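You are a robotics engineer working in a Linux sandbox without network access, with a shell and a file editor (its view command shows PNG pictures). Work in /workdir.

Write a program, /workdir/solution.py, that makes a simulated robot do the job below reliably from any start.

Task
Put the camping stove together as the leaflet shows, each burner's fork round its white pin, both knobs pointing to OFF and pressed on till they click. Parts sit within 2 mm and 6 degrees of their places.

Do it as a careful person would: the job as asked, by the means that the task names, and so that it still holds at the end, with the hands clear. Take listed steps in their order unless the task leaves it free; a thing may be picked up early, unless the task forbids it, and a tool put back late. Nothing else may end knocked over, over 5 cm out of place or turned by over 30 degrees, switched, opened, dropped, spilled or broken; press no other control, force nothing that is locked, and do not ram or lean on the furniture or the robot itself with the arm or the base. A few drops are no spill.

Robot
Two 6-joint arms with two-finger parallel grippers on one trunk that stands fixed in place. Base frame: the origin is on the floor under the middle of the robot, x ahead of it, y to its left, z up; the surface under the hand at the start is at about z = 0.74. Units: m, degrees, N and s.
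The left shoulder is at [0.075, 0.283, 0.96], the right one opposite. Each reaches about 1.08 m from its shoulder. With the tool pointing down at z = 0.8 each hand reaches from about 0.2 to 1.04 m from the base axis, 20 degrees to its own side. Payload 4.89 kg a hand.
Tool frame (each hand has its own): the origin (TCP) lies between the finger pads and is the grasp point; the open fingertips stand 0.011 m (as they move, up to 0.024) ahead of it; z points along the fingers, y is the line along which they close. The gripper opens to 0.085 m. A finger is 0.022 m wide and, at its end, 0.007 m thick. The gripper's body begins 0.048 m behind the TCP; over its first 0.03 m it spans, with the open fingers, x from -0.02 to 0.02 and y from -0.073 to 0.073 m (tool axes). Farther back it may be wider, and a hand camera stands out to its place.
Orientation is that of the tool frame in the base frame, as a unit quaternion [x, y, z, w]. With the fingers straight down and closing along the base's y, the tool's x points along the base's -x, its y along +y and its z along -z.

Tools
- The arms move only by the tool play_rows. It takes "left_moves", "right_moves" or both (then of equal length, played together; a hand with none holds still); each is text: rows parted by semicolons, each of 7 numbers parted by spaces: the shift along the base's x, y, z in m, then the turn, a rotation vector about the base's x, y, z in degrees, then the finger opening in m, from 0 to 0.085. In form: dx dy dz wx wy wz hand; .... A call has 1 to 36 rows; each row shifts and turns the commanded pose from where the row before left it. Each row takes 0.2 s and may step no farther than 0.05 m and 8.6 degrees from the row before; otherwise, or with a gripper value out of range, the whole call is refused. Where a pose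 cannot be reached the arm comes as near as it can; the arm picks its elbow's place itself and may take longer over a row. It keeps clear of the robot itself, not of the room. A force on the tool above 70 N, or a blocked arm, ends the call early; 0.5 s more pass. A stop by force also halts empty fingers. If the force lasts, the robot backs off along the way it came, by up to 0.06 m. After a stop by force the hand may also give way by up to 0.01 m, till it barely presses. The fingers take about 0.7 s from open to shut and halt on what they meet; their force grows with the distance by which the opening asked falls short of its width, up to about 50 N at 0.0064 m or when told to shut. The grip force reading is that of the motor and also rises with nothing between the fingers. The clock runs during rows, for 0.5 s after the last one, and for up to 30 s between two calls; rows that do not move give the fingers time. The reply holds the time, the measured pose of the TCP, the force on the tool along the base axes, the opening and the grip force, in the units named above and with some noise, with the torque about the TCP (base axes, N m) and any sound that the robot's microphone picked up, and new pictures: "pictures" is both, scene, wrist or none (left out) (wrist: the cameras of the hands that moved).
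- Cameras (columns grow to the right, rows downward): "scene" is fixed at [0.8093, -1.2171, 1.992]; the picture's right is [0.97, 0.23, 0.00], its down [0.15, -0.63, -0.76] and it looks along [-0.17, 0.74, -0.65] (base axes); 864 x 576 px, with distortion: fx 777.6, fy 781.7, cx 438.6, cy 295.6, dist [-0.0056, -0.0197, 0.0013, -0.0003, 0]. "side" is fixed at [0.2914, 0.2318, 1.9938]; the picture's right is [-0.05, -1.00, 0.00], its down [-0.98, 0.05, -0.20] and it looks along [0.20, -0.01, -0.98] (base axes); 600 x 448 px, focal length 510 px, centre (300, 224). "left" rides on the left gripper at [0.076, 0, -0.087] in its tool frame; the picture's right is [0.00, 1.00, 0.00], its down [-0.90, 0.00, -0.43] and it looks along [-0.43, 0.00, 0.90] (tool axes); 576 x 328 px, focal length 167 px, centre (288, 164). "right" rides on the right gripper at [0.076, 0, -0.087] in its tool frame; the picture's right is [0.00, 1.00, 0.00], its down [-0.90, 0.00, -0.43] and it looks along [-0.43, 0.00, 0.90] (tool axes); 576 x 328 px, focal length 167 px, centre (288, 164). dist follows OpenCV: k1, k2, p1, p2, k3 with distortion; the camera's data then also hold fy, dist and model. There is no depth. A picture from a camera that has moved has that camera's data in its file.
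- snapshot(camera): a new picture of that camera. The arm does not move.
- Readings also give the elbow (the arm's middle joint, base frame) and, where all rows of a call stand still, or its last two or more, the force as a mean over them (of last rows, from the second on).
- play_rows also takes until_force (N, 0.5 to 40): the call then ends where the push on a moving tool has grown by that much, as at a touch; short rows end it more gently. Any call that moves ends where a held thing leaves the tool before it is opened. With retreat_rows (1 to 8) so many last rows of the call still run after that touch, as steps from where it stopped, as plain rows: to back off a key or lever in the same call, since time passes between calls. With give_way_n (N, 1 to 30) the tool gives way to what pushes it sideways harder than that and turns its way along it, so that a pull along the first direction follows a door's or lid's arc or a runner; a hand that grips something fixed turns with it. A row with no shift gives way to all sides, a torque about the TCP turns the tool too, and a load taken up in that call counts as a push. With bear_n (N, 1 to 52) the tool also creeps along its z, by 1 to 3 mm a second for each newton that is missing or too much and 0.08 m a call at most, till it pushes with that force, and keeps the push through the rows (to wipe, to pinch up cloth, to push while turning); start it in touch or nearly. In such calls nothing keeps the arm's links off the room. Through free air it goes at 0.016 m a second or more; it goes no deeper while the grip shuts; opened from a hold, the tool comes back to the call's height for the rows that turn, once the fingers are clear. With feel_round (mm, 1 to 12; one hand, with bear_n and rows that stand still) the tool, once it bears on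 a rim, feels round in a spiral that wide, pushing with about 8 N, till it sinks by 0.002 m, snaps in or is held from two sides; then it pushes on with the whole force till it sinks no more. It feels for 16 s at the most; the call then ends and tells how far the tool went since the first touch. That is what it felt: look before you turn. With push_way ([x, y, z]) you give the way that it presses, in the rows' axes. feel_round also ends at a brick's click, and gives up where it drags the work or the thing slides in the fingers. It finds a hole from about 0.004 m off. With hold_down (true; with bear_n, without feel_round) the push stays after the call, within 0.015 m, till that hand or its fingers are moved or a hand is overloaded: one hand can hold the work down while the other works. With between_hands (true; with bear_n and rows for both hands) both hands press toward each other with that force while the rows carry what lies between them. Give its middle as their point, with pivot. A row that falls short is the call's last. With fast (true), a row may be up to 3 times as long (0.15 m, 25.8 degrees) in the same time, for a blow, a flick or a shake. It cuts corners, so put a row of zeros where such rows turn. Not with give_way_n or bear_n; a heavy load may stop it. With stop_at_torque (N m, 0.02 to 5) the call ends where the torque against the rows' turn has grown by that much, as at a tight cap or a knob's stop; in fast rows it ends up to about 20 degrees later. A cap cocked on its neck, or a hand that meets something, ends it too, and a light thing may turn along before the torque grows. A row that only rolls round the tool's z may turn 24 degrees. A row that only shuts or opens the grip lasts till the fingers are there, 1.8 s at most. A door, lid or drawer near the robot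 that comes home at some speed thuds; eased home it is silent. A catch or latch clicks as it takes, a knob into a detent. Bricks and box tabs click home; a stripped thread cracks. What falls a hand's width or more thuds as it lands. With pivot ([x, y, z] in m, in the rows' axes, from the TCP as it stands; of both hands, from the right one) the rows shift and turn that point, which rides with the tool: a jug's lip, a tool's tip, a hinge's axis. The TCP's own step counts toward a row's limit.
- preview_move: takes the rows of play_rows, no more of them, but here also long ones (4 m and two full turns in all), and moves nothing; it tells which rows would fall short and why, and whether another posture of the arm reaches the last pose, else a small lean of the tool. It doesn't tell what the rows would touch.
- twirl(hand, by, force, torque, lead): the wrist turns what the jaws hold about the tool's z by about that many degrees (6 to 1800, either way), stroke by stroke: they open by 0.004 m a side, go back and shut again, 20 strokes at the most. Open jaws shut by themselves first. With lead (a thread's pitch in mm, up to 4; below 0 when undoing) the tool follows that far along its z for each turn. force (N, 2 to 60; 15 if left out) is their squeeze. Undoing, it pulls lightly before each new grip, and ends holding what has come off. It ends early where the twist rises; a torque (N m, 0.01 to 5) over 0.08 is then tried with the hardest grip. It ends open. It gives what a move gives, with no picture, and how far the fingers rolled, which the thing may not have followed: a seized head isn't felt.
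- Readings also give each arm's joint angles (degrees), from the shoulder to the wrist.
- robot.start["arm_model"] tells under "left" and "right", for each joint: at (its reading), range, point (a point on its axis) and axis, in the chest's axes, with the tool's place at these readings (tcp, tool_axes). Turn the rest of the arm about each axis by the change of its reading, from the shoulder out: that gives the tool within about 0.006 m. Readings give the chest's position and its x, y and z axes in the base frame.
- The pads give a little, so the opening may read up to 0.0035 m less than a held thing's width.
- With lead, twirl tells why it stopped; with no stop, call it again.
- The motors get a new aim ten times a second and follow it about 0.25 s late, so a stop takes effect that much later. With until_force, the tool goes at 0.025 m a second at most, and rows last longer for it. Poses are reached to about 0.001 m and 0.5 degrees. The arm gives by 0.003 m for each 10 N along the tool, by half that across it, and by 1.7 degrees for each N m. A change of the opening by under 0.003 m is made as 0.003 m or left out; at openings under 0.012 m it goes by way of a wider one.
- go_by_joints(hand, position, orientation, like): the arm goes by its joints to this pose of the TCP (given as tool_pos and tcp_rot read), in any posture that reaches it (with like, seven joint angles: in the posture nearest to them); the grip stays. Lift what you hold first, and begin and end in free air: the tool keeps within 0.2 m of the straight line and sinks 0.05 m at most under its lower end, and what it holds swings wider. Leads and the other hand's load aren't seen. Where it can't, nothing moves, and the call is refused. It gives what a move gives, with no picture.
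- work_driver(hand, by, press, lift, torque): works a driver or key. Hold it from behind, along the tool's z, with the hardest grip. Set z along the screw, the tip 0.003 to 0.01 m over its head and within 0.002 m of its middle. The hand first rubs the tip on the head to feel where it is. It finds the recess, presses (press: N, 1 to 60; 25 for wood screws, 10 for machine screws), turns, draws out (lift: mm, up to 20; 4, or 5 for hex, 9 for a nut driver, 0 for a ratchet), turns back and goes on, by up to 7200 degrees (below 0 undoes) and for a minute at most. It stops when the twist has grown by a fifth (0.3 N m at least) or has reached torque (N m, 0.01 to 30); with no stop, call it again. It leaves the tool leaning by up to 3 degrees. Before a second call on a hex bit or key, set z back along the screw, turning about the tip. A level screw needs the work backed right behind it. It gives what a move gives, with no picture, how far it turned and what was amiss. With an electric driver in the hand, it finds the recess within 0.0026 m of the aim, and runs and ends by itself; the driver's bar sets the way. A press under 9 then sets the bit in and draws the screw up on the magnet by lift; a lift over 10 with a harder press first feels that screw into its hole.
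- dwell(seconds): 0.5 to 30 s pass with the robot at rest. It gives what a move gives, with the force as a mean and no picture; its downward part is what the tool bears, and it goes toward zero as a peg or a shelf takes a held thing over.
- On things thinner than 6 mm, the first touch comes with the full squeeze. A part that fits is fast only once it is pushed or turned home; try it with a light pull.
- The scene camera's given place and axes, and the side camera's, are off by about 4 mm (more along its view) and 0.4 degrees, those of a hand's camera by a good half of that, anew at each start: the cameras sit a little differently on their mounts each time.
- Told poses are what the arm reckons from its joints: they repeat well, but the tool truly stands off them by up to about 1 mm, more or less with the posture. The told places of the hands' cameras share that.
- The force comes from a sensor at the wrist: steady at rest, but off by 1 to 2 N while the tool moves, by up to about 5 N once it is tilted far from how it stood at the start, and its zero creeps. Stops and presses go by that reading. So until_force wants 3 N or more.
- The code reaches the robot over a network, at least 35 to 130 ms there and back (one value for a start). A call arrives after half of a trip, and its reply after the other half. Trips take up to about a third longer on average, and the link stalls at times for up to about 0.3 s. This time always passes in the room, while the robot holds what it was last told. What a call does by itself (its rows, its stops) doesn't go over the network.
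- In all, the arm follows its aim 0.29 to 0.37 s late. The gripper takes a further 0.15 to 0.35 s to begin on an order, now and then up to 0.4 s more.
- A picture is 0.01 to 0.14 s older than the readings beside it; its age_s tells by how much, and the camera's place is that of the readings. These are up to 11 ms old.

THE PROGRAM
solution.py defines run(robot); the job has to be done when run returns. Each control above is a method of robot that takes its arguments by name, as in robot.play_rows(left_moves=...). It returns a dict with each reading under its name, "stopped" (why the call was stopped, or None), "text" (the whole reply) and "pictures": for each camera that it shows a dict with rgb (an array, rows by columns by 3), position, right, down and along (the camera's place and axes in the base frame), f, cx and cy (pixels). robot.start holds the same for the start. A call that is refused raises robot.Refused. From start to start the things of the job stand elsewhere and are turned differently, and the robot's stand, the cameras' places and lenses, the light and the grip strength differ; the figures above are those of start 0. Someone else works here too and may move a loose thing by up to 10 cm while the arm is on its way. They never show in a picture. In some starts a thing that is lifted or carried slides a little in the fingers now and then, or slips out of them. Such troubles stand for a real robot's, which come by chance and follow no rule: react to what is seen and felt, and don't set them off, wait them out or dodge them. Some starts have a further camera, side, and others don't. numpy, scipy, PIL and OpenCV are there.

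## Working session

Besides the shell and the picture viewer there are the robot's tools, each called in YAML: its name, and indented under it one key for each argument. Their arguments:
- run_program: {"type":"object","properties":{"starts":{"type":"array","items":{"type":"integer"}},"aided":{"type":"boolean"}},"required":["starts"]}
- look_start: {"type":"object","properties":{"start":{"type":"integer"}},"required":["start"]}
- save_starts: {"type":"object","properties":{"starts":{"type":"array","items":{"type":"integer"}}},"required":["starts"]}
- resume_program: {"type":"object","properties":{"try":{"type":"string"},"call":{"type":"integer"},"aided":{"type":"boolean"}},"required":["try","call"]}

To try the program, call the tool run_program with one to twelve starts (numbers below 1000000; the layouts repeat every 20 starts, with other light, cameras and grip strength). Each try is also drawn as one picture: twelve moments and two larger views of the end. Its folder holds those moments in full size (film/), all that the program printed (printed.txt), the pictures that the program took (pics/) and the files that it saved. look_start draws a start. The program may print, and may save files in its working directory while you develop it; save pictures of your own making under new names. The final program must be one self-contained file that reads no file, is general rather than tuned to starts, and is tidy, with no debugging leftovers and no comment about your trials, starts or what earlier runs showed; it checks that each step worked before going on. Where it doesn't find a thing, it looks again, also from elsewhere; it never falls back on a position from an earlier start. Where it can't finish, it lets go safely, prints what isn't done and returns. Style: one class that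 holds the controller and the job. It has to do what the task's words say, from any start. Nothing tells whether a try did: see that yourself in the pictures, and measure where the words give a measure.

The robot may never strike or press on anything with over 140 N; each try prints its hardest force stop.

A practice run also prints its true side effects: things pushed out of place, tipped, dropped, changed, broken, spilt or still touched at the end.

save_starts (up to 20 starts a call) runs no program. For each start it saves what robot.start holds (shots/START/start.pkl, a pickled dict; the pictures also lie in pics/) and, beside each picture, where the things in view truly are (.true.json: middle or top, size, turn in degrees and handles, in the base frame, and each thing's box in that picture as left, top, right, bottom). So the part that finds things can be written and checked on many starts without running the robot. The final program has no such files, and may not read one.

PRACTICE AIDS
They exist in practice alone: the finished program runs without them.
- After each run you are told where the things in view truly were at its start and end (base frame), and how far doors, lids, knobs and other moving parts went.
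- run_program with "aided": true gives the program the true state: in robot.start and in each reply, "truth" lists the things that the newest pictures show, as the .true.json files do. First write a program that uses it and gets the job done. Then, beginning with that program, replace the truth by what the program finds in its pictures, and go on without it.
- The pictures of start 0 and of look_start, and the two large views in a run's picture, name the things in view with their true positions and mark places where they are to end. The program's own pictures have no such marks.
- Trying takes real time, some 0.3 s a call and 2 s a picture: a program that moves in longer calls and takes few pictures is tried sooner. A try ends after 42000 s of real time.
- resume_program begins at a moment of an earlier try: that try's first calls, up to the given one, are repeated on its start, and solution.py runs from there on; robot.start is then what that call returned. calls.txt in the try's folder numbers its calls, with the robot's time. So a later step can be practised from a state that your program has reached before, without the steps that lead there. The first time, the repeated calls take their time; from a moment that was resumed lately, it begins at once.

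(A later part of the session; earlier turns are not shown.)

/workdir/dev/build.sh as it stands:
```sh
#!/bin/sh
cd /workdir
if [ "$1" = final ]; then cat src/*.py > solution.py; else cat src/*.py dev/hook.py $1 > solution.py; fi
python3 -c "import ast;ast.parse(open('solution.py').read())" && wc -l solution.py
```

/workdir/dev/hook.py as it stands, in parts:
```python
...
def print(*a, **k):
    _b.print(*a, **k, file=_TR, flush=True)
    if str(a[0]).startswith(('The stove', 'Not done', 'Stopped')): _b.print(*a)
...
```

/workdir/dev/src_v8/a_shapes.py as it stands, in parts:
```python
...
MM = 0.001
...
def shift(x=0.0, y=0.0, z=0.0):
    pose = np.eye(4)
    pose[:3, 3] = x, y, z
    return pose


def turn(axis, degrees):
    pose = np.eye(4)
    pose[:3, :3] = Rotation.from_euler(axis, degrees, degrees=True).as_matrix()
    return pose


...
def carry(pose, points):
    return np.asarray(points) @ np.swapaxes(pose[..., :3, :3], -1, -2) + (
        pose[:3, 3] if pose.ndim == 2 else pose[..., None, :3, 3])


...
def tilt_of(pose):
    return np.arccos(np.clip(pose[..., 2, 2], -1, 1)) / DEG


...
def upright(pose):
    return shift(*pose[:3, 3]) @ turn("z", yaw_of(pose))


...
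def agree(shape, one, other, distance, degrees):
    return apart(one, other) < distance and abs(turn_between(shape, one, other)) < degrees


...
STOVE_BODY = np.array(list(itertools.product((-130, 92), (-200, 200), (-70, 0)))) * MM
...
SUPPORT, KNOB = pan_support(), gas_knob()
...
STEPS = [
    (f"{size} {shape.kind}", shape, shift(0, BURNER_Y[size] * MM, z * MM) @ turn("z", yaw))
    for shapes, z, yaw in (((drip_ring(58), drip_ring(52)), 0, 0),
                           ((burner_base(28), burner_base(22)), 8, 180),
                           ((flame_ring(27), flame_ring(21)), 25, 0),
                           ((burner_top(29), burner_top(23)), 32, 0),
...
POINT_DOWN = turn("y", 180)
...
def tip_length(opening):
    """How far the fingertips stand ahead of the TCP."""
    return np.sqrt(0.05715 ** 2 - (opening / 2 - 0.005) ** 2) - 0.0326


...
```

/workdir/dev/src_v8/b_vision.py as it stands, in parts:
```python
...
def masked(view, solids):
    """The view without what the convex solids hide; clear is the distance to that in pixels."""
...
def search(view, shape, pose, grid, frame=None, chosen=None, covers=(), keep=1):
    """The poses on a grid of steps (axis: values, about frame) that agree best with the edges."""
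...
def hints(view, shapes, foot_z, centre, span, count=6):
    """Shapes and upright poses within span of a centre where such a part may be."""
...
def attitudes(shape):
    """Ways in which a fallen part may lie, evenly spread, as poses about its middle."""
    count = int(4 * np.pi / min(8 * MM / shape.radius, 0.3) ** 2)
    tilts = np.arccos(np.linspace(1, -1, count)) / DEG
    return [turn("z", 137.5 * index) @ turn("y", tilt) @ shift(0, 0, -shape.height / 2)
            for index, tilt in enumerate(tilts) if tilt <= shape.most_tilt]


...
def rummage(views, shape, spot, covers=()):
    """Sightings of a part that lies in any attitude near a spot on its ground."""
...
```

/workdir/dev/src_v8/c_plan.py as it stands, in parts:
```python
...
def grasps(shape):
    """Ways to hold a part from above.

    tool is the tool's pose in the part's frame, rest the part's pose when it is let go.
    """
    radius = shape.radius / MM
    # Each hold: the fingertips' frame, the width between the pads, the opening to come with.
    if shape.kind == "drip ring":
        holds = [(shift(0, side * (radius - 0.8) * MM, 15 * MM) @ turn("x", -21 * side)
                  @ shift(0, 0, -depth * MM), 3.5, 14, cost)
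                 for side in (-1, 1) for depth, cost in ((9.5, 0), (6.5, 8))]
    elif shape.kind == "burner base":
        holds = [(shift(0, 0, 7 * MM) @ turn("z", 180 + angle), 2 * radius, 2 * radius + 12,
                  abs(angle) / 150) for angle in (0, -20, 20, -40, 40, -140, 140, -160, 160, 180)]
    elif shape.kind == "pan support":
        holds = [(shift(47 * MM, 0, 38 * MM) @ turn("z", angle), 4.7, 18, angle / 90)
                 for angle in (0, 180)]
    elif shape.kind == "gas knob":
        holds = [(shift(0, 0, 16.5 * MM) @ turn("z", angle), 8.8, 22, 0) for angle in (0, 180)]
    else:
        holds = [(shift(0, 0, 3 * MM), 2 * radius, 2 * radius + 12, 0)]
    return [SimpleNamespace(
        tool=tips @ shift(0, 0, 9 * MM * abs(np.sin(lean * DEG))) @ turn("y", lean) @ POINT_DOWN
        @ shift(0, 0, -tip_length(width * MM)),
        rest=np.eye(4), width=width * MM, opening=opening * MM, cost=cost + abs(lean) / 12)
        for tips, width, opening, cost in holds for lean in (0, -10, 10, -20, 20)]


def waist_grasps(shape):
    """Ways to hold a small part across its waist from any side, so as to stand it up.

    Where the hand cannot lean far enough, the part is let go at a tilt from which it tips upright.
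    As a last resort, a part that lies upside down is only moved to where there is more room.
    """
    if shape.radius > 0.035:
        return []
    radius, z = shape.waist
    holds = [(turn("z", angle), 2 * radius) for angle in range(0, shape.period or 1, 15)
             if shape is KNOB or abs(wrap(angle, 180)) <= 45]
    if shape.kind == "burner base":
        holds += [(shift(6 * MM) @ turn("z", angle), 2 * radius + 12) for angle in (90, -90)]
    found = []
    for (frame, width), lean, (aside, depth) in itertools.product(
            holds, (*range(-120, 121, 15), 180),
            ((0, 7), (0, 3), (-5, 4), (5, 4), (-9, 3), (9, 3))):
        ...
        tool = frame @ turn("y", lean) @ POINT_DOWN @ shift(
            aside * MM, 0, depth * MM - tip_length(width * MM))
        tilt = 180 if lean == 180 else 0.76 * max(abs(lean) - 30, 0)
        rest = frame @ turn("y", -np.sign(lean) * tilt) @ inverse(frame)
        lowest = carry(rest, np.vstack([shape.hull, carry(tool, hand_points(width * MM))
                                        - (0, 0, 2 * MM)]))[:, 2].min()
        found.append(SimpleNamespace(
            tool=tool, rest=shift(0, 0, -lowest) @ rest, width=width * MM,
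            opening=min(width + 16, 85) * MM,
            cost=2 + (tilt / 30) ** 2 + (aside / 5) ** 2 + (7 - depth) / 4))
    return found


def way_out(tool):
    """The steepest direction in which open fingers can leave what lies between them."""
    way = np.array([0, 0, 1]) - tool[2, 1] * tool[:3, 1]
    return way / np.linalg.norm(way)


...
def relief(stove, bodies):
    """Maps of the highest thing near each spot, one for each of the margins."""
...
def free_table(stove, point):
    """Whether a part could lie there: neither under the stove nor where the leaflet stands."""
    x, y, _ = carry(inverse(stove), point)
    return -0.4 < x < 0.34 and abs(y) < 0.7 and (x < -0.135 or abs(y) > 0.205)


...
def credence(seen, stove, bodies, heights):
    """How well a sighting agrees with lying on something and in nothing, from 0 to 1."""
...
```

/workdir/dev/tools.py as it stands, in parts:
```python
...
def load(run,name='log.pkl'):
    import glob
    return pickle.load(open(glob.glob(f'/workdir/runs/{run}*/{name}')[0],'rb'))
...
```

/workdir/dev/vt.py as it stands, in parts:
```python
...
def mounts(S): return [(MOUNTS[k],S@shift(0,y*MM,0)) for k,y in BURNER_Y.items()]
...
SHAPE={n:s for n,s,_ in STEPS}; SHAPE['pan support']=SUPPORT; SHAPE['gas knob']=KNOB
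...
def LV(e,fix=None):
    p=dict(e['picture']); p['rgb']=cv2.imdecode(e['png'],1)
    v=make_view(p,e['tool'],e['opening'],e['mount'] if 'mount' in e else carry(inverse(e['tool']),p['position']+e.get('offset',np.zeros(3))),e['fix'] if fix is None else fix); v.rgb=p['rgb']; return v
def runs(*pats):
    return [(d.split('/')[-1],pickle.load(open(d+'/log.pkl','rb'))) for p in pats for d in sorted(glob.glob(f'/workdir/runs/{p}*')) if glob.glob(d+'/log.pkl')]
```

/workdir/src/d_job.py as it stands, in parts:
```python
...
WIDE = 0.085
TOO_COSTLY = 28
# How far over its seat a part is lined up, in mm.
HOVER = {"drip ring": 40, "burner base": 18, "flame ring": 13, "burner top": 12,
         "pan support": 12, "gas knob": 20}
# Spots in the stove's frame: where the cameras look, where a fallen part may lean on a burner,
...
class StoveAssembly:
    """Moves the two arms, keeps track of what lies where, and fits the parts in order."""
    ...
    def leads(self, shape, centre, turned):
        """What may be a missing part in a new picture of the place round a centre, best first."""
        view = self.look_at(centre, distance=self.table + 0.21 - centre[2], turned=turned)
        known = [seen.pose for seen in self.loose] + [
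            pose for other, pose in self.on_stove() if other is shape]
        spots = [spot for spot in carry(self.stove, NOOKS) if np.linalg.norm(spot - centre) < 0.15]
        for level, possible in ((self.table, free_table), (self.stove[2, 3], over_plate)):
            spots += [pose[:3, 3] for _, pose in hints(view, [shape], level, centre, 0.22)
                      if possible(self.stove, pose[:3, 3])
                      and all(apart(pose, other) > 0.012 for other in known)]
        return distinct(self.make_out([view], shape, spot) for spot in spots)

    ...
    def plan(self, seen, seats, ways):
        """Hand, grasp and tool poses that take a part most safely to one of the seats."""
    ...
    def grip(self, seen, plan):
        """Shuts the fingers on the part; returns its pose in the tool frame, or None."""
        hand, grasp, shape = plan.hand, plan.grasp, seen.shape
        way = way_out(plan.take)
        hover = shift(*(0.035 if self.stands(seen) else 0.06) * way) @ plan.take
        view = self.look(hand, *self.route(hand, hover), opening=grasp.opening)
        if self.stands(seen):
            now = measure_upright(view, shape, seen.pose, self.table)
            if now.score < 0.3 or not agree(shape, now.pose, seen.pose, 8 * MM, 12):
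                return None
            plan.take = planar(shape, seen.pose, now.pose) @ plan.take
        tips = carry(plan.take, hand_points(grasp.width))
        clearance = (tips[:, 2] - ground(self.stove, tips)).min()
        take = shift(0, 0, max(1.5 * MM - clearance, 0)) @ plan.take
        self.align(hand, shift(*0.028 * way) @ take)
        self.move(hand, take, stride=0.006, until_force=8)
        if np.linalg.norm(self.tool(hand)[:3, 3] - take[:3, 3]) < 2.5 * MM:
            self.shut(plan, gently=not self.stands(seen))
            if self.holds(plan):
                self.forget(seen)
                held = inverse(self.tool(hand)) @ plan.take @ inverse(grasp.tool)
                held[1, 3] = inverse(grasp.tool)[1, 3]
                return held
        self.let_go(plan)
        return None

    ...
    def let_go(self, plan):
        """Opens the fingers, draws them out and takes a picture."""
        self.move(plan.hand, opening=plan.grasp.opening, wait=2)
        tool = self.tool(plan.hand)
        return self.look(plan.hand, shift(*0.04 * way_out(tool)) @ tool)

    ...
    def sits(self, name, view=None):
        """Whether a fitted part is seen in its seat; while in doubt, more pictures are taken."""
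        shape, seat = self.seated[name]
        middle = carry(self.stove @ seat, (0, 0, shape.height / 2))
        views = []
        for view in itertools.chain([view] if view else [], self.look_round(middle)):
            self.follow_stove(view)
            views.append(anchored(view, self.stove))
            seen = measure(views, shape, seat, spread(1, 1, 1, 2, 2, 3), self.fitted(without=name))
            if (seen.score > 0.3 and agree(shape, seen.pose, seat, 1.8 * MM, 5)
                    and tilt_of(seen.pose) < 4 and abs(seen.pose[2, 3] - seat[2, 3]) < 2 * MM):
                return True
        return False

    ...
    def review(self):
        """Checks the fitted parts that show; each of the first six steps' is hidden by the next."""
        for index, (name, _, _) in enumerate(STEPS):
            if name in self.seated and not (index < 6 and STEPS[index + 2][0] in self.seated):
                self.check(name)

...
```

```bash
cd /workdir && python3 - <<'E'
import re
def sub(f,a,b,n=1):
    s=open(f).read(); assert s.count(a)==n,(f,a,s.count(a)); open(f,'w').write(s.replace(a,b))
c='src/c_plan.py'; d='src/d_job.py'; b='src/b_vision.py'
sub(c,'''    tool is the tool's pose in the part's frame, rest the part's pose when it is let go.
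''','''    tool is the tool's pose in the part's frame, rest the part's pose when it is let go;
    axial tells that the fingers have to come and go along their length.
''')
sub(c,'''        rest=np.eye(4), width=width * MM, opening=opening * MM, cost=cost + abs(lean) / 12)
''','''        rest=np.eye(4), width=width * MM, opening=opening * MM, axial=False,
        cost=cost + abs(lean) / 12)
''')
sub(c,'''def waist_grasps(shape):''','''def leg_grasps():
    """Ways to hold an overturned pan support by a leg, and to let it go so that it tips upright."""
    return [SimpleNamespace(
        tool=shift(70 * MM, 0, 38 * MM) @ turn("y", lean) @ turn("z", angle) @ POINT_DOWN
        @ shift(0, 0, 6 * MM - tip_length(4.7 * MM)),
        rest=shift(-73 * MM) @ turn("y", -56) @ shift(73 * MM),
        width=4.7 * MM, opening=20 * MM, axial=True, cost=6)
        for lean in (114, 120, 128) for angle in (0, 180)]


def waist_grasps(shape):''')
sub(c,'''    if shape.radius > 0.035:
        return []
''','''    if shape.radius > 0.035:
        return leg_grasps() if shape is SUPPORT else []
''')
sub(c,'''            opening=min(width + 16, 85) * MM,
''','''            opening=min(width + 16, 85) * MM, axial=False,
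''')
sub(c,'''def way_out(tool):
    """The steepest direction in which open fingers can leave what lies between them."""
    way = np.array([0, 0, 1]) - tool[2, 1] * tool[:3, 1]
''','''def way_out(tool, grasp):
    """The steepest direction in which open fingers can leave what lies between them."""
    way = -tool[:3, 2] if grasp.axial else np.array([0, 0, 1]) - tool[2, 1] * tool[:3, 1]
''')
sub(d,'way_out(plan.take)','way_out(plan.take, grasp)')
sub(d,'way_out(tool))','way_out(tool, plan.grasp))')
sub(b,'''            for index, tilt in enumerate(tilts) if tilt <= shape.most_tilt]''','''            for index, tilt in enumerate(tilts)
            if tilt <= shape.most_tilt or (shape is SUPPORT and tilt > 150)]''')
sub(d,'''        for level, possible in ((self.table, free_table), (self.stove[2, 3], over_plate)):
''','''        levels = [(self.table, free_table), (self.stove[2, 3], over_plate)]
        if shape is SUPPORT:
            levels.append((self.table + OVERTURNED_RISE, free_table))
        for level, possible in levels:
''')
sub(d,'''TOO_COSTLY = 28
''','''TOO_COSTLY = 28
# How much higher the ring of a pan support is when that lies upside down.
OVERTURNED_RISE = 28 * MM
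''')
sub(d,'''            if (seen.score > 0.3 and agree(shape, seen.pose, seat, 1.8 * MM, 5)
                    and tilt_of(seen.pose) < 4 and abs(seen.pose[2, 3] - seat[2, 3]) < 2 * MM):
''','''            if (seen.score > (0.3 if shape is KNOB else 0.42) and tilt_of(seen.pose) < 4
                    and agree(shape, seen.pose, seat, 1.8 * MM, 5)
                    and abs(seen.pose[2, 3] - seat[2, 3]) < 2 * MM):
''')
E
cat > dev/mkresume.py <<'E'
# dev/mkresume.py RUN_startS CALL : writes dev/resume.py, which goes on from the state logged at that call
import sys,pickle,re,numpy as np
d='/workdir/runs/'+sys.argv[1]; call=int(sys.argv[2])
L=[e for e in pickle.load(open(d+'/log.pkl','rb')) if e['call']<=call]
T=open(d+'/trace.txt').read()
off=np.array(re.search(r'calibrated right \[.*?\] \[(.*?)\]',T)[1].split(),float)/1000
fix={};mount={}
k=[i for i,e in enumerate(L) if 'calibrate' not in e['ctx'] and 'survey' in e['ctx']]
for h,i in (('left',k[0]),('right',k[-1])): fix[h]=L[i]['fix'].tolist(); mount[h]=L[i]['mount'].tolist()
e=L[-1]
open('/workdir/dev/resume.py','w').write(f'''
def _resume(job):
    job.fix={{h:np.array(v) for h,v in {fix!r}.items()}}
    job.mount={{h:np.array(v) for h,v in {mount!r}.items()}}
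    job.offset['right']=np.array({off.tolist()!r})
    job.stove=np.array({e['stove'].tolist()!r}); job.table={float(e['table'])!r}
    shapes={{n:s for n,s,_ in STEPS}}
    job.seated={{n:(shapes[n],np.array(p)) for n,p in {({n:p.tolist() for n,p in e['seated'].items()})!r}.items()}}
StoveAssembly.find_stove=_resume
StoveAssembly.calibrate=lambda job,hand:None
''')
E
cat > dev/t63.py <<'E'
exec(open('/workdir/dev/vt.py').read())
name,L=runs('028_start54')[0]
e=L[97]; v=LV(e); S=e['stove']; table=e['table']
bodies=[(SHAPE.get(n,SHAPE.get(n.split(' ',1)[1])),S@p) for n,p in e['seated'].items()]+mounts(S)
centre=carry(S,(0.06,-0.42,-0.07))
for lv in (table,table+0.028):
  for _,p in hints(v,[SUPPORT],lv,centre,0.22):
    if not free_table(S,p[:3,3]): continue
    t=time.time(); r=rummage([masked(v,[carry(S,STOVE_BODY)])],SUPPORT,np.r_[p[:2,3],table],bodies)
    H=relief(S,bodies)[1]
    for s in r: s.score*=credence(s,S,bodies,H)
    s=max(r,key=lambda s:s.score); print(lv,p[:2,3],s.pose[:3,3]*1000,tilt_of(s.pose),s.score,time.time()-t)
E
python3 dev/t63.py; python3 dev/mkresume.py 028_start54 225 && sh dev/build.sh dev/resume.py
```

```text
0.7399603812495108 [ 0.88 -0.11] [ 859.29 -116.58  791.22] 179.54825625257956 0.6280613506201517 9.537117719650269
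0.7399603812495108 [ 0.9  -0.11] [ 895.55 -112.78  742.91] 4.176650683030013 0.3153575409097837 9.345123052597046
0.7399603812495108 [ 0.89 -0.09] [ 892.76 -111.92  748.99] 8.293226314561535 0.24931362172060723 8.818121910095215
0.7399603812495108 [ 0.88 -0.12] [ 859.18 -116.62  791.3 ] 179.54178863054105 0.6290743648582389 9.187451124191284
0.7399603812495108 [ 0.88 -0.09] [ 859.26 -116.56  791.23] 179.56092441706275 0.6292999596966604 9.634434461593628
0.7399603812495108 [ 0.92 -0.1 ] [ 893.46 -113.05  745.27] 3.948673242480256 0.2819569650847164 9.066896677017212
0.7679603812495108 [ 0.85 -0.12] [ 858.66 -116.9   791.85] 179.56442588579125 0.6420736675063392 9.415809154510498
0.7679603812495108 [ 0.85 -0.13] [ 858.72 -116.89  791.8 ] 179.54365452118665 0.6430550529282998 9.278114080429077
0.7679603812495108 [ 0.87 -0.13] [ 858.77 -116.87  791.75] 179.56916605644284 0.6437362590401362 9.688364505767822
0.7679603812495108 [ 0.87 -0.11] [ 858.63 -116.91  791.87] 179.56013055858665 0.6430540872821001 9.972915887832642
0.7679603812495108 [ 0.84 -0.12] [ 858.69 -116.88  791.82] 179.57746969763122 0.6426094872584941 9.642685890197754
0.7679603812495108 [ 0.88 -0.12] [ 859.12 -116.64  791.35] 179.53827367669905 0.6298731285712416 9.59334921836853Traceback (most recent call last):
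  File "/workdir/dev/mkresume.py", line 9, in <module>
    for h,i in (('left',k[0]),('right',k[-1])): fix[h]=L[i]['fix'].tolist(); mount[h]=L[i]['mount'].tolist()
                        ~^^^
IndexError: list index out of range
```

```bash
cd /workdir && python3 - <<'E'
def sub(f,a,b,n=1):
    s=open(f).read(); assert s.count(a)==n,(f,a,s.count(a)); open(f,'w').write(s.replace(a,b))
d='src/d_job.py'
sub(d,'''        levels = [(self.table, free_table), (self.stove[2, 3], over_plate)]
        if shape is SUPPORT:
            levels.append((self.table + OVERTURNED_RISE, free_table))
        for level, possible in levels:
''','''        for level, possible in ((self.table, free_table), (self.stove[2, 3], over_plate)):
''')
sub(d,'''# How much higher the ring of a pan support is when that lies upside down.
OVERTURNED_RISE = 28 * MM
''','')
sub('dev/mkresume.py',"'survey' in e['ctx']]","'scan' in e['notes'] and e['part'] is None]")
E
python3 dev/mkresume.py 028_start54 225 && sh dev/build.sh dev/resume.py && cat dev/resume.py | cut -c1-200
```

```text
1736 solution.py

def _resume(job):
    job.fix={h:np.array(v) for h,v in {'left': [[0.9999953916584452, 0.002994716365912494, 0.000498332981642238, -0.0013984677019539505], [-0.0029933603901662127, 0.9999918751908942, -0.00269987884430
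    job.mount={h:np.array(v) for h,v in {'left': [0.07499999999999996, 0.00040000000000001146, -0.08630000000000004], 'right': [0.07562572041707538, 0.00027432558241863303, -0.08724869716433115]}.item
    job.offset['right']=np.array([0.0001, -0.0005, 0.0008])
    job.stove=np.array([[0.9999999705959476, 0.000242503822267483, 0.0, 0.638869566040403], [-0.000242503822267483, 0.9999999705959476, 0.0, 0.1999359151527243], [0.0, 0.0, 0.9999999999999999, 0.81023
    shapes={n:s for n,s,_ in STEPS}
    job.seated={n:(shapes[n],np.array(p)) for n,p in {'large drip ring': [[1.0, 0.0, 0.0, 0.0], [0.0, 1.0, 0.0, 0.1], [0.0, 0.0, 1.0, 0.0], [0.0, 0.0, 0.0, 1.0]], 'small drip ring': [[1.0, 0.0, 0.0, 0
StoveAssembly.find_stove=_resume
StoveAssembly.calibrate=lambda job,hand:None
```

resume_program:
  try: "028_start54"
  call: 225

```text
start 54: the program ran to its end; ended at 1303 s after 109 calls; force stops 0; side effects: none; picture: runs/029_start54/film.png
truly, at the start (base frame, m): large drip ring middle [0.444, -0.251, 0.747], turned 173.0 degrees; large burner base middle [0.585, 0.459, 0.751], turned -89.0 degrees; large flame ring middle [0.436, 0.047, 0.746], turned -55.0 degrees; large burner top middle [0.443, 0.305, 0.747], turned -76.0 degrees; pan support middle [0.707, 0.642, 0.766], turned -93.0 degrees; small drip ring middle [0.437, 0.652, 0.747], turned -103.0 degrees; small burner base middle [0.563, -0.133, 0.751], turned 89.0 degrees; small flame ring middle [0.477, 0.54, 0.746], turned -8.0 degrees; small burner top middle [0.434, 0.135, 0.747], turned -166.0 degrees; pan support middle [0.82, -0.097, 0.766], turned -83.0 degrees; gas knob middle [0.578, 0.601, 0.753], turned -2.0 degrees; gas knob middle [0.69, -0.271, 0.753], turned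 -40.0 degrees; camping stove middle [0.627, 0.2, 0.791], turned -90.0 degrees; leaflet middle [0.894, 0.305, 0.873], turned -95.0 degrees
truly, at the end (base frame, m): large drip ring middle [0.64, 0.3, 0.817], turned 172.0 degrees; large burner base middle [0.633, 0.3, 0.829], turned -90.0 degrees; large flame ring middle [0.639, 0.3, 0.841], turned -23.0 degrees; large burner top middle [0.639, 0.299, 0.849], turned -76.0 degrees; pan support middle [0.64, 0.3, 0.836], turned -90.0 degrees; small drip ring middle [0.64, 0.101, 0.817], turned -104.0 degrees; small burner base middle [0.633, 0.1, 0.829], turned -90.0 degrees; small flame ring middle [0.639, 0.101, 0.841], turned -104.0 degrees; small burner top middle [0.639, 0.101, 0.849], turned -166.0 degrees; pan support middle [0.64, 0.1, 0.836], turned 90.0 degrees; gas knob middle [0.538, 0.245, 0.825], turned -90.0 degrees; gas knob middle [0.538, 0.155, 0.825], turned -90.0 degrees
The stove is assembled.
```

```bash
cd /workdir; grep -vE "make_out .* 1 pan" runs/029_start54/trace.txt | cut -c1-190 | head -60
```

```text
  scan #2 v0 
  scan #3 v1 knob 0.45 (577 601 y99)
  scan #4 v2 knob 0.76 (576 600 y87)
  scan #6 v3 
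  scan #7 v4 knob 0.52 (692 -272 y39)
  scan #8 v5 knob 0.56 (691 -271 y61)
== small pan support #8 v5 t=640
  HUNT #8 v5 pan support [638.9 199.9 810.2]
  make_out #17 v13 4 pan support (636.0 303.0 817.7 y131.4 t6.0) score 0.20 
  make_out #29 v22 4 pan support (857.1 -117.0 793.4 y105.4 t179.9) score 0.58 
  FOUND #29 v22 pan support (857.1 -117.0 793.4 y105.4 t179.9) score 0.58  rel [ 218.3 -316.9  -16.8] 
  ASIDE #29 v22 pan support
  plan #30 v22 right cost 18.4 take (843.8 -202.0 764.6 y-98.9 t60.0) put (676.7 -140.1 888.1 y-0.0 t64.0) w5 rest 56
  grip #39 v23 True gap 4.7
  down #43 v23 True -1.3 [1.3, 3.1, -1.0]
  HUNT #45 v24 pan support [ 641.5 -141.2  904.9]
  make_out #50 v29 4 pan support (658.4 -132.0 740.0 y1.5 t0.0) score 0.66 
  FOUND #50 v29 pan support (658.6 -132.0 739.8 y91.5 t0.0) score 0.56 stands rel [  19.8 -331.9  -70.4] 
== small pan support #50 v29 t=1121
  plan #52 v29 left cost 1.9 take (657.3 -85.0 802.3 y91.5 t0.0) put (672.1 66.7 872.7 y-45.0 t0.0) w5 rest 0
  scan #53 v30 support 0.55 (658 -132 y1); knob 0.52 (690 -272 y65)
  close #54 v31 (657.9 -132.4 740.5 y1.5 t0.0) score 0.72 
  grip #57 v31 True gap 4.7
  held #59 v32 [0.  0.1 0.1 0.1 0.  0. ]  (638.7 99.2 885.6 y-44.7 t0.3) 
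  follow #59 v32 (638.7 200.0 809.8 y0.0 t0.0)
  held #60 v33 [-0.2 -0.  -0.1  0.1 -0.1  0. ]  (639.3 100.2 830.2 y-44.8 t0.3) 
  follow #60 v33 (638.6 200.0 810.1 y0.3 t0.0)
  down #64 v33 True 0.6 [0.4, 0.0, -1.7]
  place #64 v33 True gap 4.7 (673.7 66.3 873.5 y-44.8 t0.3)
  follow #66 v34 (638.4 200.4 810.2 y0.2 t0.0)
  sits? #66 v34 pan support 1 [ 0.7 -0.5  0.6  0.1  0.2  0. ] score 0.73 
== left gas knob #66 v34 t=1193
  plan #67 v34 left cost 0.6 take (576.4 600.2 781.0 y86.9 t0.0) put (536.2 245.1 852.2 y0.2 t0.0) w9 rest 0
  scan #68 v35 knob 0.60 (577 600 y89)
  close #69 v36 (576.7 600.7 739.9 y87.9 t0.0) score 0.71 
  grip #73 v36 True gap 8.7
  held #75 v37 [ 0.5  0.1  2.7 -0.   0.   0. ] SLID (535.2 245.0 854.7 y0.5 t0.2) 
  follow #75 v37 (638.2 200.5 810.8 y0.1 t0.0)
  held #76 v38 [-0.   0.1 -0.   0.  -0.  -0. ]  (536.0 246.6 839.8 y0.0 t0.2) 
  follow #76 v38 (638.3 200.7 810.8 y0.2 t0.0)
  down #80 v38 True 2.2 [1.4, 0.2, 0.5]
   #81 ["left joints allow a turn about the tool's z of: [180.0, -170.0]"] [([0.5385, 0.2449, 0.8578], [-5.0, 0.3, 31.4])]
   #82 heard snap
   #82 ["left joints allow a turn about the tool's z of: [180.0, -170.0]", 'heard: snap'] [([0.5388, 0.2449, 0.852], [-8.7, 3.2, 51.1])]
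   SHORT #83 v38 left (538.7 244.9 852.0 y0.5 t0.9) (538.8 244.9 873.5 y0.5 t0.8) []
  place #83 v38 True gap 8.7 (538.7 244.9 852.0 y0.5 t0.9)
  follow #85 v39 (638.4 200.3 810.8 y0.1 t0.0)
  sits? #85 v39 gas knob 1 [ 1.6  0.1  0.3  0.7 -0.7  1.2] score 0.62 
== right gas knob #85 v39 t=1233
  plan #87 v39 right cost 0.5 take (690.2 -271.5 780.9 y64.6 t0.0) put (536.5 155.1 852.9 y0.1 t0.0) w9 rest 0
  scan #88 v40 knob 0.64 (691 -271 y58)
  close #89 v41 (690.8 -270.8 739.9 y50.9 t0.0) score 0.70 
  grip #92 v41 True gap 9.1
  held #94 v42 [ 0.  -0.4 -0.  -0.   0.   0. ]  (536.1 155.1 880.4 y0.4 t0.1) 
  follow #94 v42 (638.6 199.7 810.7 y-0.2 t0.0)
  held #95 v43 [ 0.9 -0.2  2.1  0.   0.1  0. ] SLID (535.5 155.4 837.8 y-0.3 t0.1) 
  follow #95 v43 (639.0 199.9 810.5 y-0.0 t0.0)
  down #97 v43 True 2.3 [0.0, 0.5, 0.5]
   #98 heard snap
   #98 ["right joints allow a turn about the tool's z of: [130.0, -210.0]", 'heard: snap'] [([0.5378, 0.1557, 0.855], [-6.0, -6.7, 30.1])]
```

View /workdir/runs/029_start54/film.png

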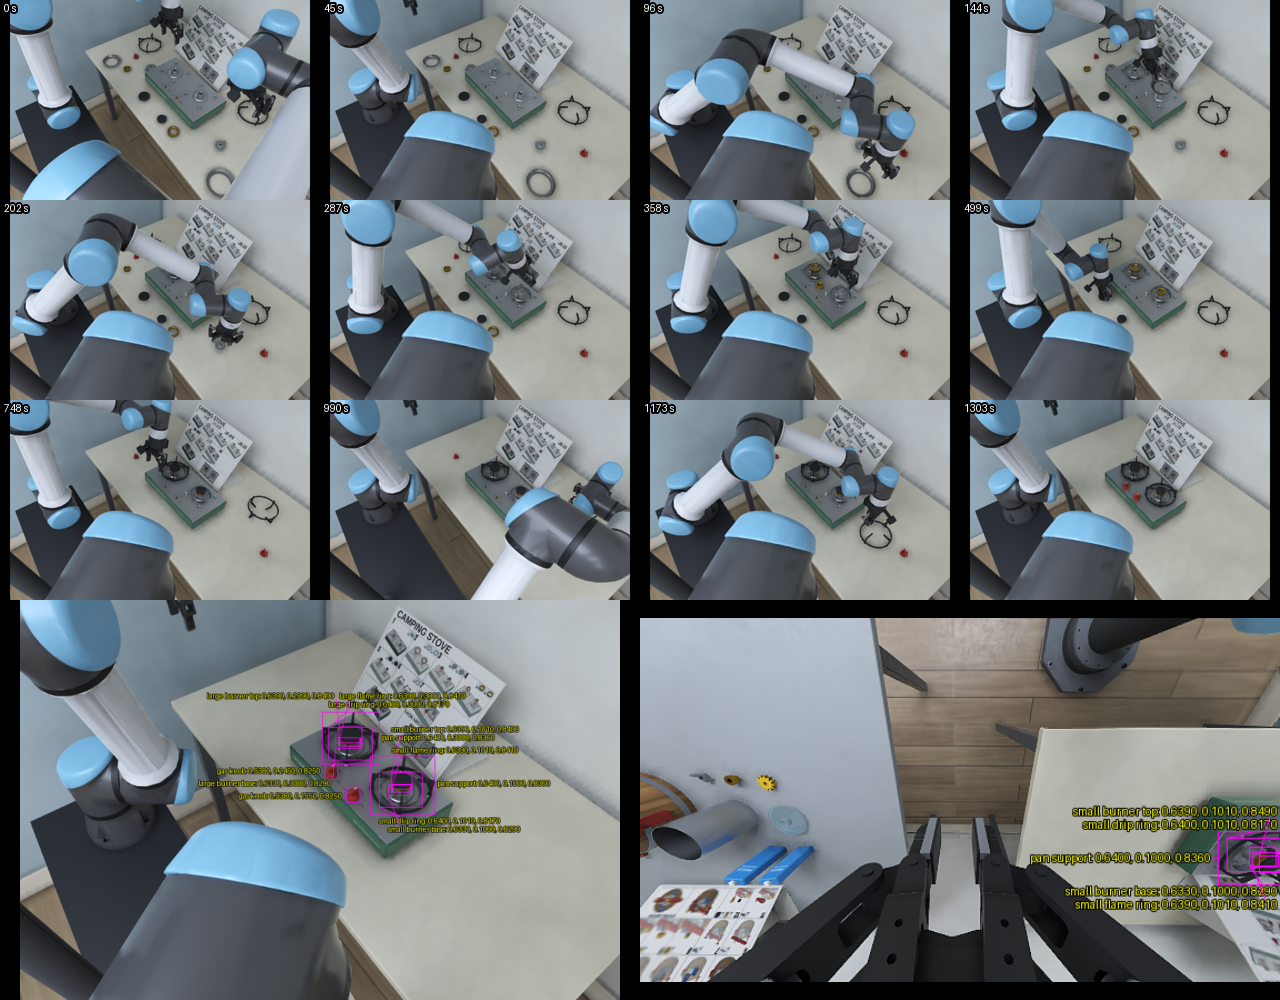

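```bash
cd /workdir && python3 dev/mkresume.py 028_start55 67 && cat >> dev/resume.py <<'E'
_assemble=StoveAssembly.assemble
def _again(job): job.review(); _assemble(job)
StoveAssembly.assemble=_again
E
sh dev/build.sh dev/resume.py
```

```text
1739 solution.py
```

resume_program:
  try: "028_start55"
  call: 67

```text
start 55: the program ran to its end; ended at 939 s after 243 calls; force stops 0; side effects: none; picture: runs/030_start55/film.png
truly, at the start (base frame, m): large drip ring middle [0.357, -0.327, 0.747], turned -92.0 degrees; large burner base middle [0.36, 0.411, 0.751], turned 168.0 degrees; large flame ring middle [0.309, 0.058, 0.746], turned -154.0 degrees; large burner top middle [0.267, 0.229, 0.747], turned -75.0 degrees; pan support middle [0.567, 0.472, 0.766], turned -4.0 degrees; small drip ring middle [0.31, 0.6, 0.747], turned -58.0 degrees; small burner base middle [0.279, -0.039, 0.751], turned -113.0 degrees; small flame ring middle [0.265, 0.359, 0.746], turned -95.0 degrees; small burner top middle [0.272, 0.148, 0.747], turned 77.0 degrees; pan support middle [0.545, -0.195, 0.766], turned 124.0 degrees; gas knob middle [0.442, 0.679, 0.753], turned -119.0 degrees; gas knob middle [0.588, -0.396, 0.753], turned -121.0 degrees; camping stove middle [0.477, 0.15, 0.791], turned -90.0 degrees; leaflet middle [0.777, 0.096, 0.873], turned -95.0 degrees
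truly, at the end (base frame, m): large drip ring middle [0.49, 0.251, 0.817], turned -41.0 degrees; large burner base middle [0.484, 0.25, 0.829], turned -90.0 degrees; large flame ring middle [0.489, 0.25, 0.841], turned -158.0 degrees; large burner top middle [0.49, 0.25, 0.849], turned -30.0 degrees; pan support middle [0.49, 0.25, 0.836], turned 0.0 degrees; small drip ring middle [0.49, 0.05, 0.817], turned -19.0 degrees; small burner base middle [0.484, 0.05, 0.829], turned -90.0 degrees; small flame ring middle [0.49, 0.05, 0.841], turned -79.0 degrees; small burner top middle [0.49, 0.05, 0.849], turned 77.0 degrees; pan support middle [0.49, 0.05, 0.836], turned 90.0 degrees; gas knob middle [0.388, 0.195, 0.825], turned -90.0 degrees; gas knob middle [0.388, 0.105, 0.825], turned -90.0 degrees
The stove is assembled.
```

```bash
cd /workdir; grep -E "sits\?.*drip|NOT SIT|FOUND|ASIDE|==|review|STOP|False" runs/030_start55/trace.txt | cut -c1-170 | head -40; cp -r src dev/src_v9
```

```text
 review #8 v5
  sits? #10 v6 large drip ring 1 [-0.2  0.3 -1.3  0.8  1.   0. ] score 0.33 
  sits? #11 v7 large drip ring 2 [-0.3  0.5 -1.  -0.5  0.8 -0. ] score 0.38 
  sits? #12 v8 large drip ring 3 [-0.2  1.5  0.8  0.3 -0.9 -0. ] score 0.36 
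  sits? #13 v9 large drip ring 4 [-0.   1.8  1.5  1.  -0.5  0. ] score 0.37 
  NOT SITTING large drip ring #13 v9
  FOUND #18 v14 large drip ring (489.3 255.3 811.9 y0.0 t2.7) score 0.50  rel [  0.2 105.    2.5] 
  ASIDE #18 v14 large drip ring
   #26 STOP stopped in row 1 (left hand): the held thing left the tool; the commanded pose is now the measured one
  FOUND #33 v21 large drip ring (490.3 256.3 812.1 y52.5 t3.3) score 0.53  rel [  1.1 106.    2.7] 
  ASIDE #33 v21 large drip ring
  FOUND #52 v28 large drip ring (379.7 569.4 738.8 y0.0 t0.0) score 0.63 stands rel [-108.4  419.5  -70.6] 
== large drip ring #52 v28 t=514
  sits? #67 v33 large drip ring 1 [ 0.7  0.2 -1.2 -0.4  0.8 -0. ] score 0.57 
== small drip ring #67 v33 t=553
  sits? #83 v38 small drip ring 1 [ 0.4  0.9 -0.2 -0.1  1.4  0. ] score 0.54 
== large burner base #83 v38 t=588
== small burner base #97 v43 t=623
== large flame ring #113 v48 t=652
== small flame ring #127 v52 t=678
== large burner top #139 v56 t=702
== small burner top #155 v60 t=731
== large pan support #169 v64 t=756
== small pan support #184 v69 t=790
== left gas knob #201 v74 t=829
== right gas knob #217 v78 t=866
 review #235 v83
```

```bash
cd /workdir && sh dev/build.sh final && python3 - <<'E'
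import ast,re,collections
s=open('solution.py').read(); t=ast.parse(s)
print('long',[i+1 for i,l in enumerate(s.split('\n')) if len(l)>100])
print('classes',[n.name for n in ast.walk(t) if isinstance(n,ast.ClassDef)])
names=collections.Counter(re.findall(r'[A-Za-z_]\w*',s))
defs=[n.name for n in ast.walk(t) if isinstance(n,ast.FunctionDef)]+[x.id for n in t.body if isinstance(n,ast.Assign) for tg in n.targets for x in ast.walk(tg) if isinstance(x,ast.Name)]
print('unused',[d for d in defs if names[d]<2])
for f in ast.walk(t):
    if isinstance(f,ast.FunctionDef):
        st={x.id for x in ast.walk(f) if isinstance(x,ast.Name) and isinstance(x.ctx,ast.Store)}|{a.arg for a in f.args.args}
        ld={x.id for x in ast.walk(f) if isinstance(x,ast.Name) and isinstance(x.ctx,ast.Load)}
        u=st-ld-{'_','self'}
        if u: print(f.name,u)
print([l for l in s.split('\n') if re.search(r'print\(|open\(|truth|pickle|debug|trial|start \d',l)])
E
grep -n "^\s*#" solution.py
```

```text
1609 solution.py
long []
classes ['StoveAssembly']
unused ['__init__']
['            print("Stopped:", trouble)', '        print("Not done: " + ", ".join(missing) if missing else "The stove is assembled.")']
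23:# ---------------------------------------------------------------- poses
103:# ---------------------------------------------------------------- shapes
104:# An edge sample is a row: point (3), tangent (3), style.
252:# The stove's frame lies on its plate, midway between the burners: x to the back, y to the left.
276:# The leaflet's steps: name, shape, and the seat in the stove's frame.
299:# ---------------------------------------------------------------- the hand
329:# ---------------------------------------------------------------- seeing
748:# ---------------------------------------------------------------- grasps and room
757:    # Each hold: the fingertips' frame, the width between the pads, the opening to come with.
998:# ---------------------------------------------------------------- the job
1002:# How far over its seat a part is lined up, in mm.
1005:# Spots in the stove's frame: where the cameras look, where a fallen part may lean on a burner,
1006:# and where a part may be set aside.
1036:    # ------------------------------------------------------------ moving
1159:    # ------------------------------------------------------------ finding the stove
1223:    # ------------------------------------------------------------ finding the parts
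1316:    # ------------------------------------------------------------ handling
1473:    # ------------------------------------------------------------ putting right
1552:    # ------------------------------------------------------------ the steps
```

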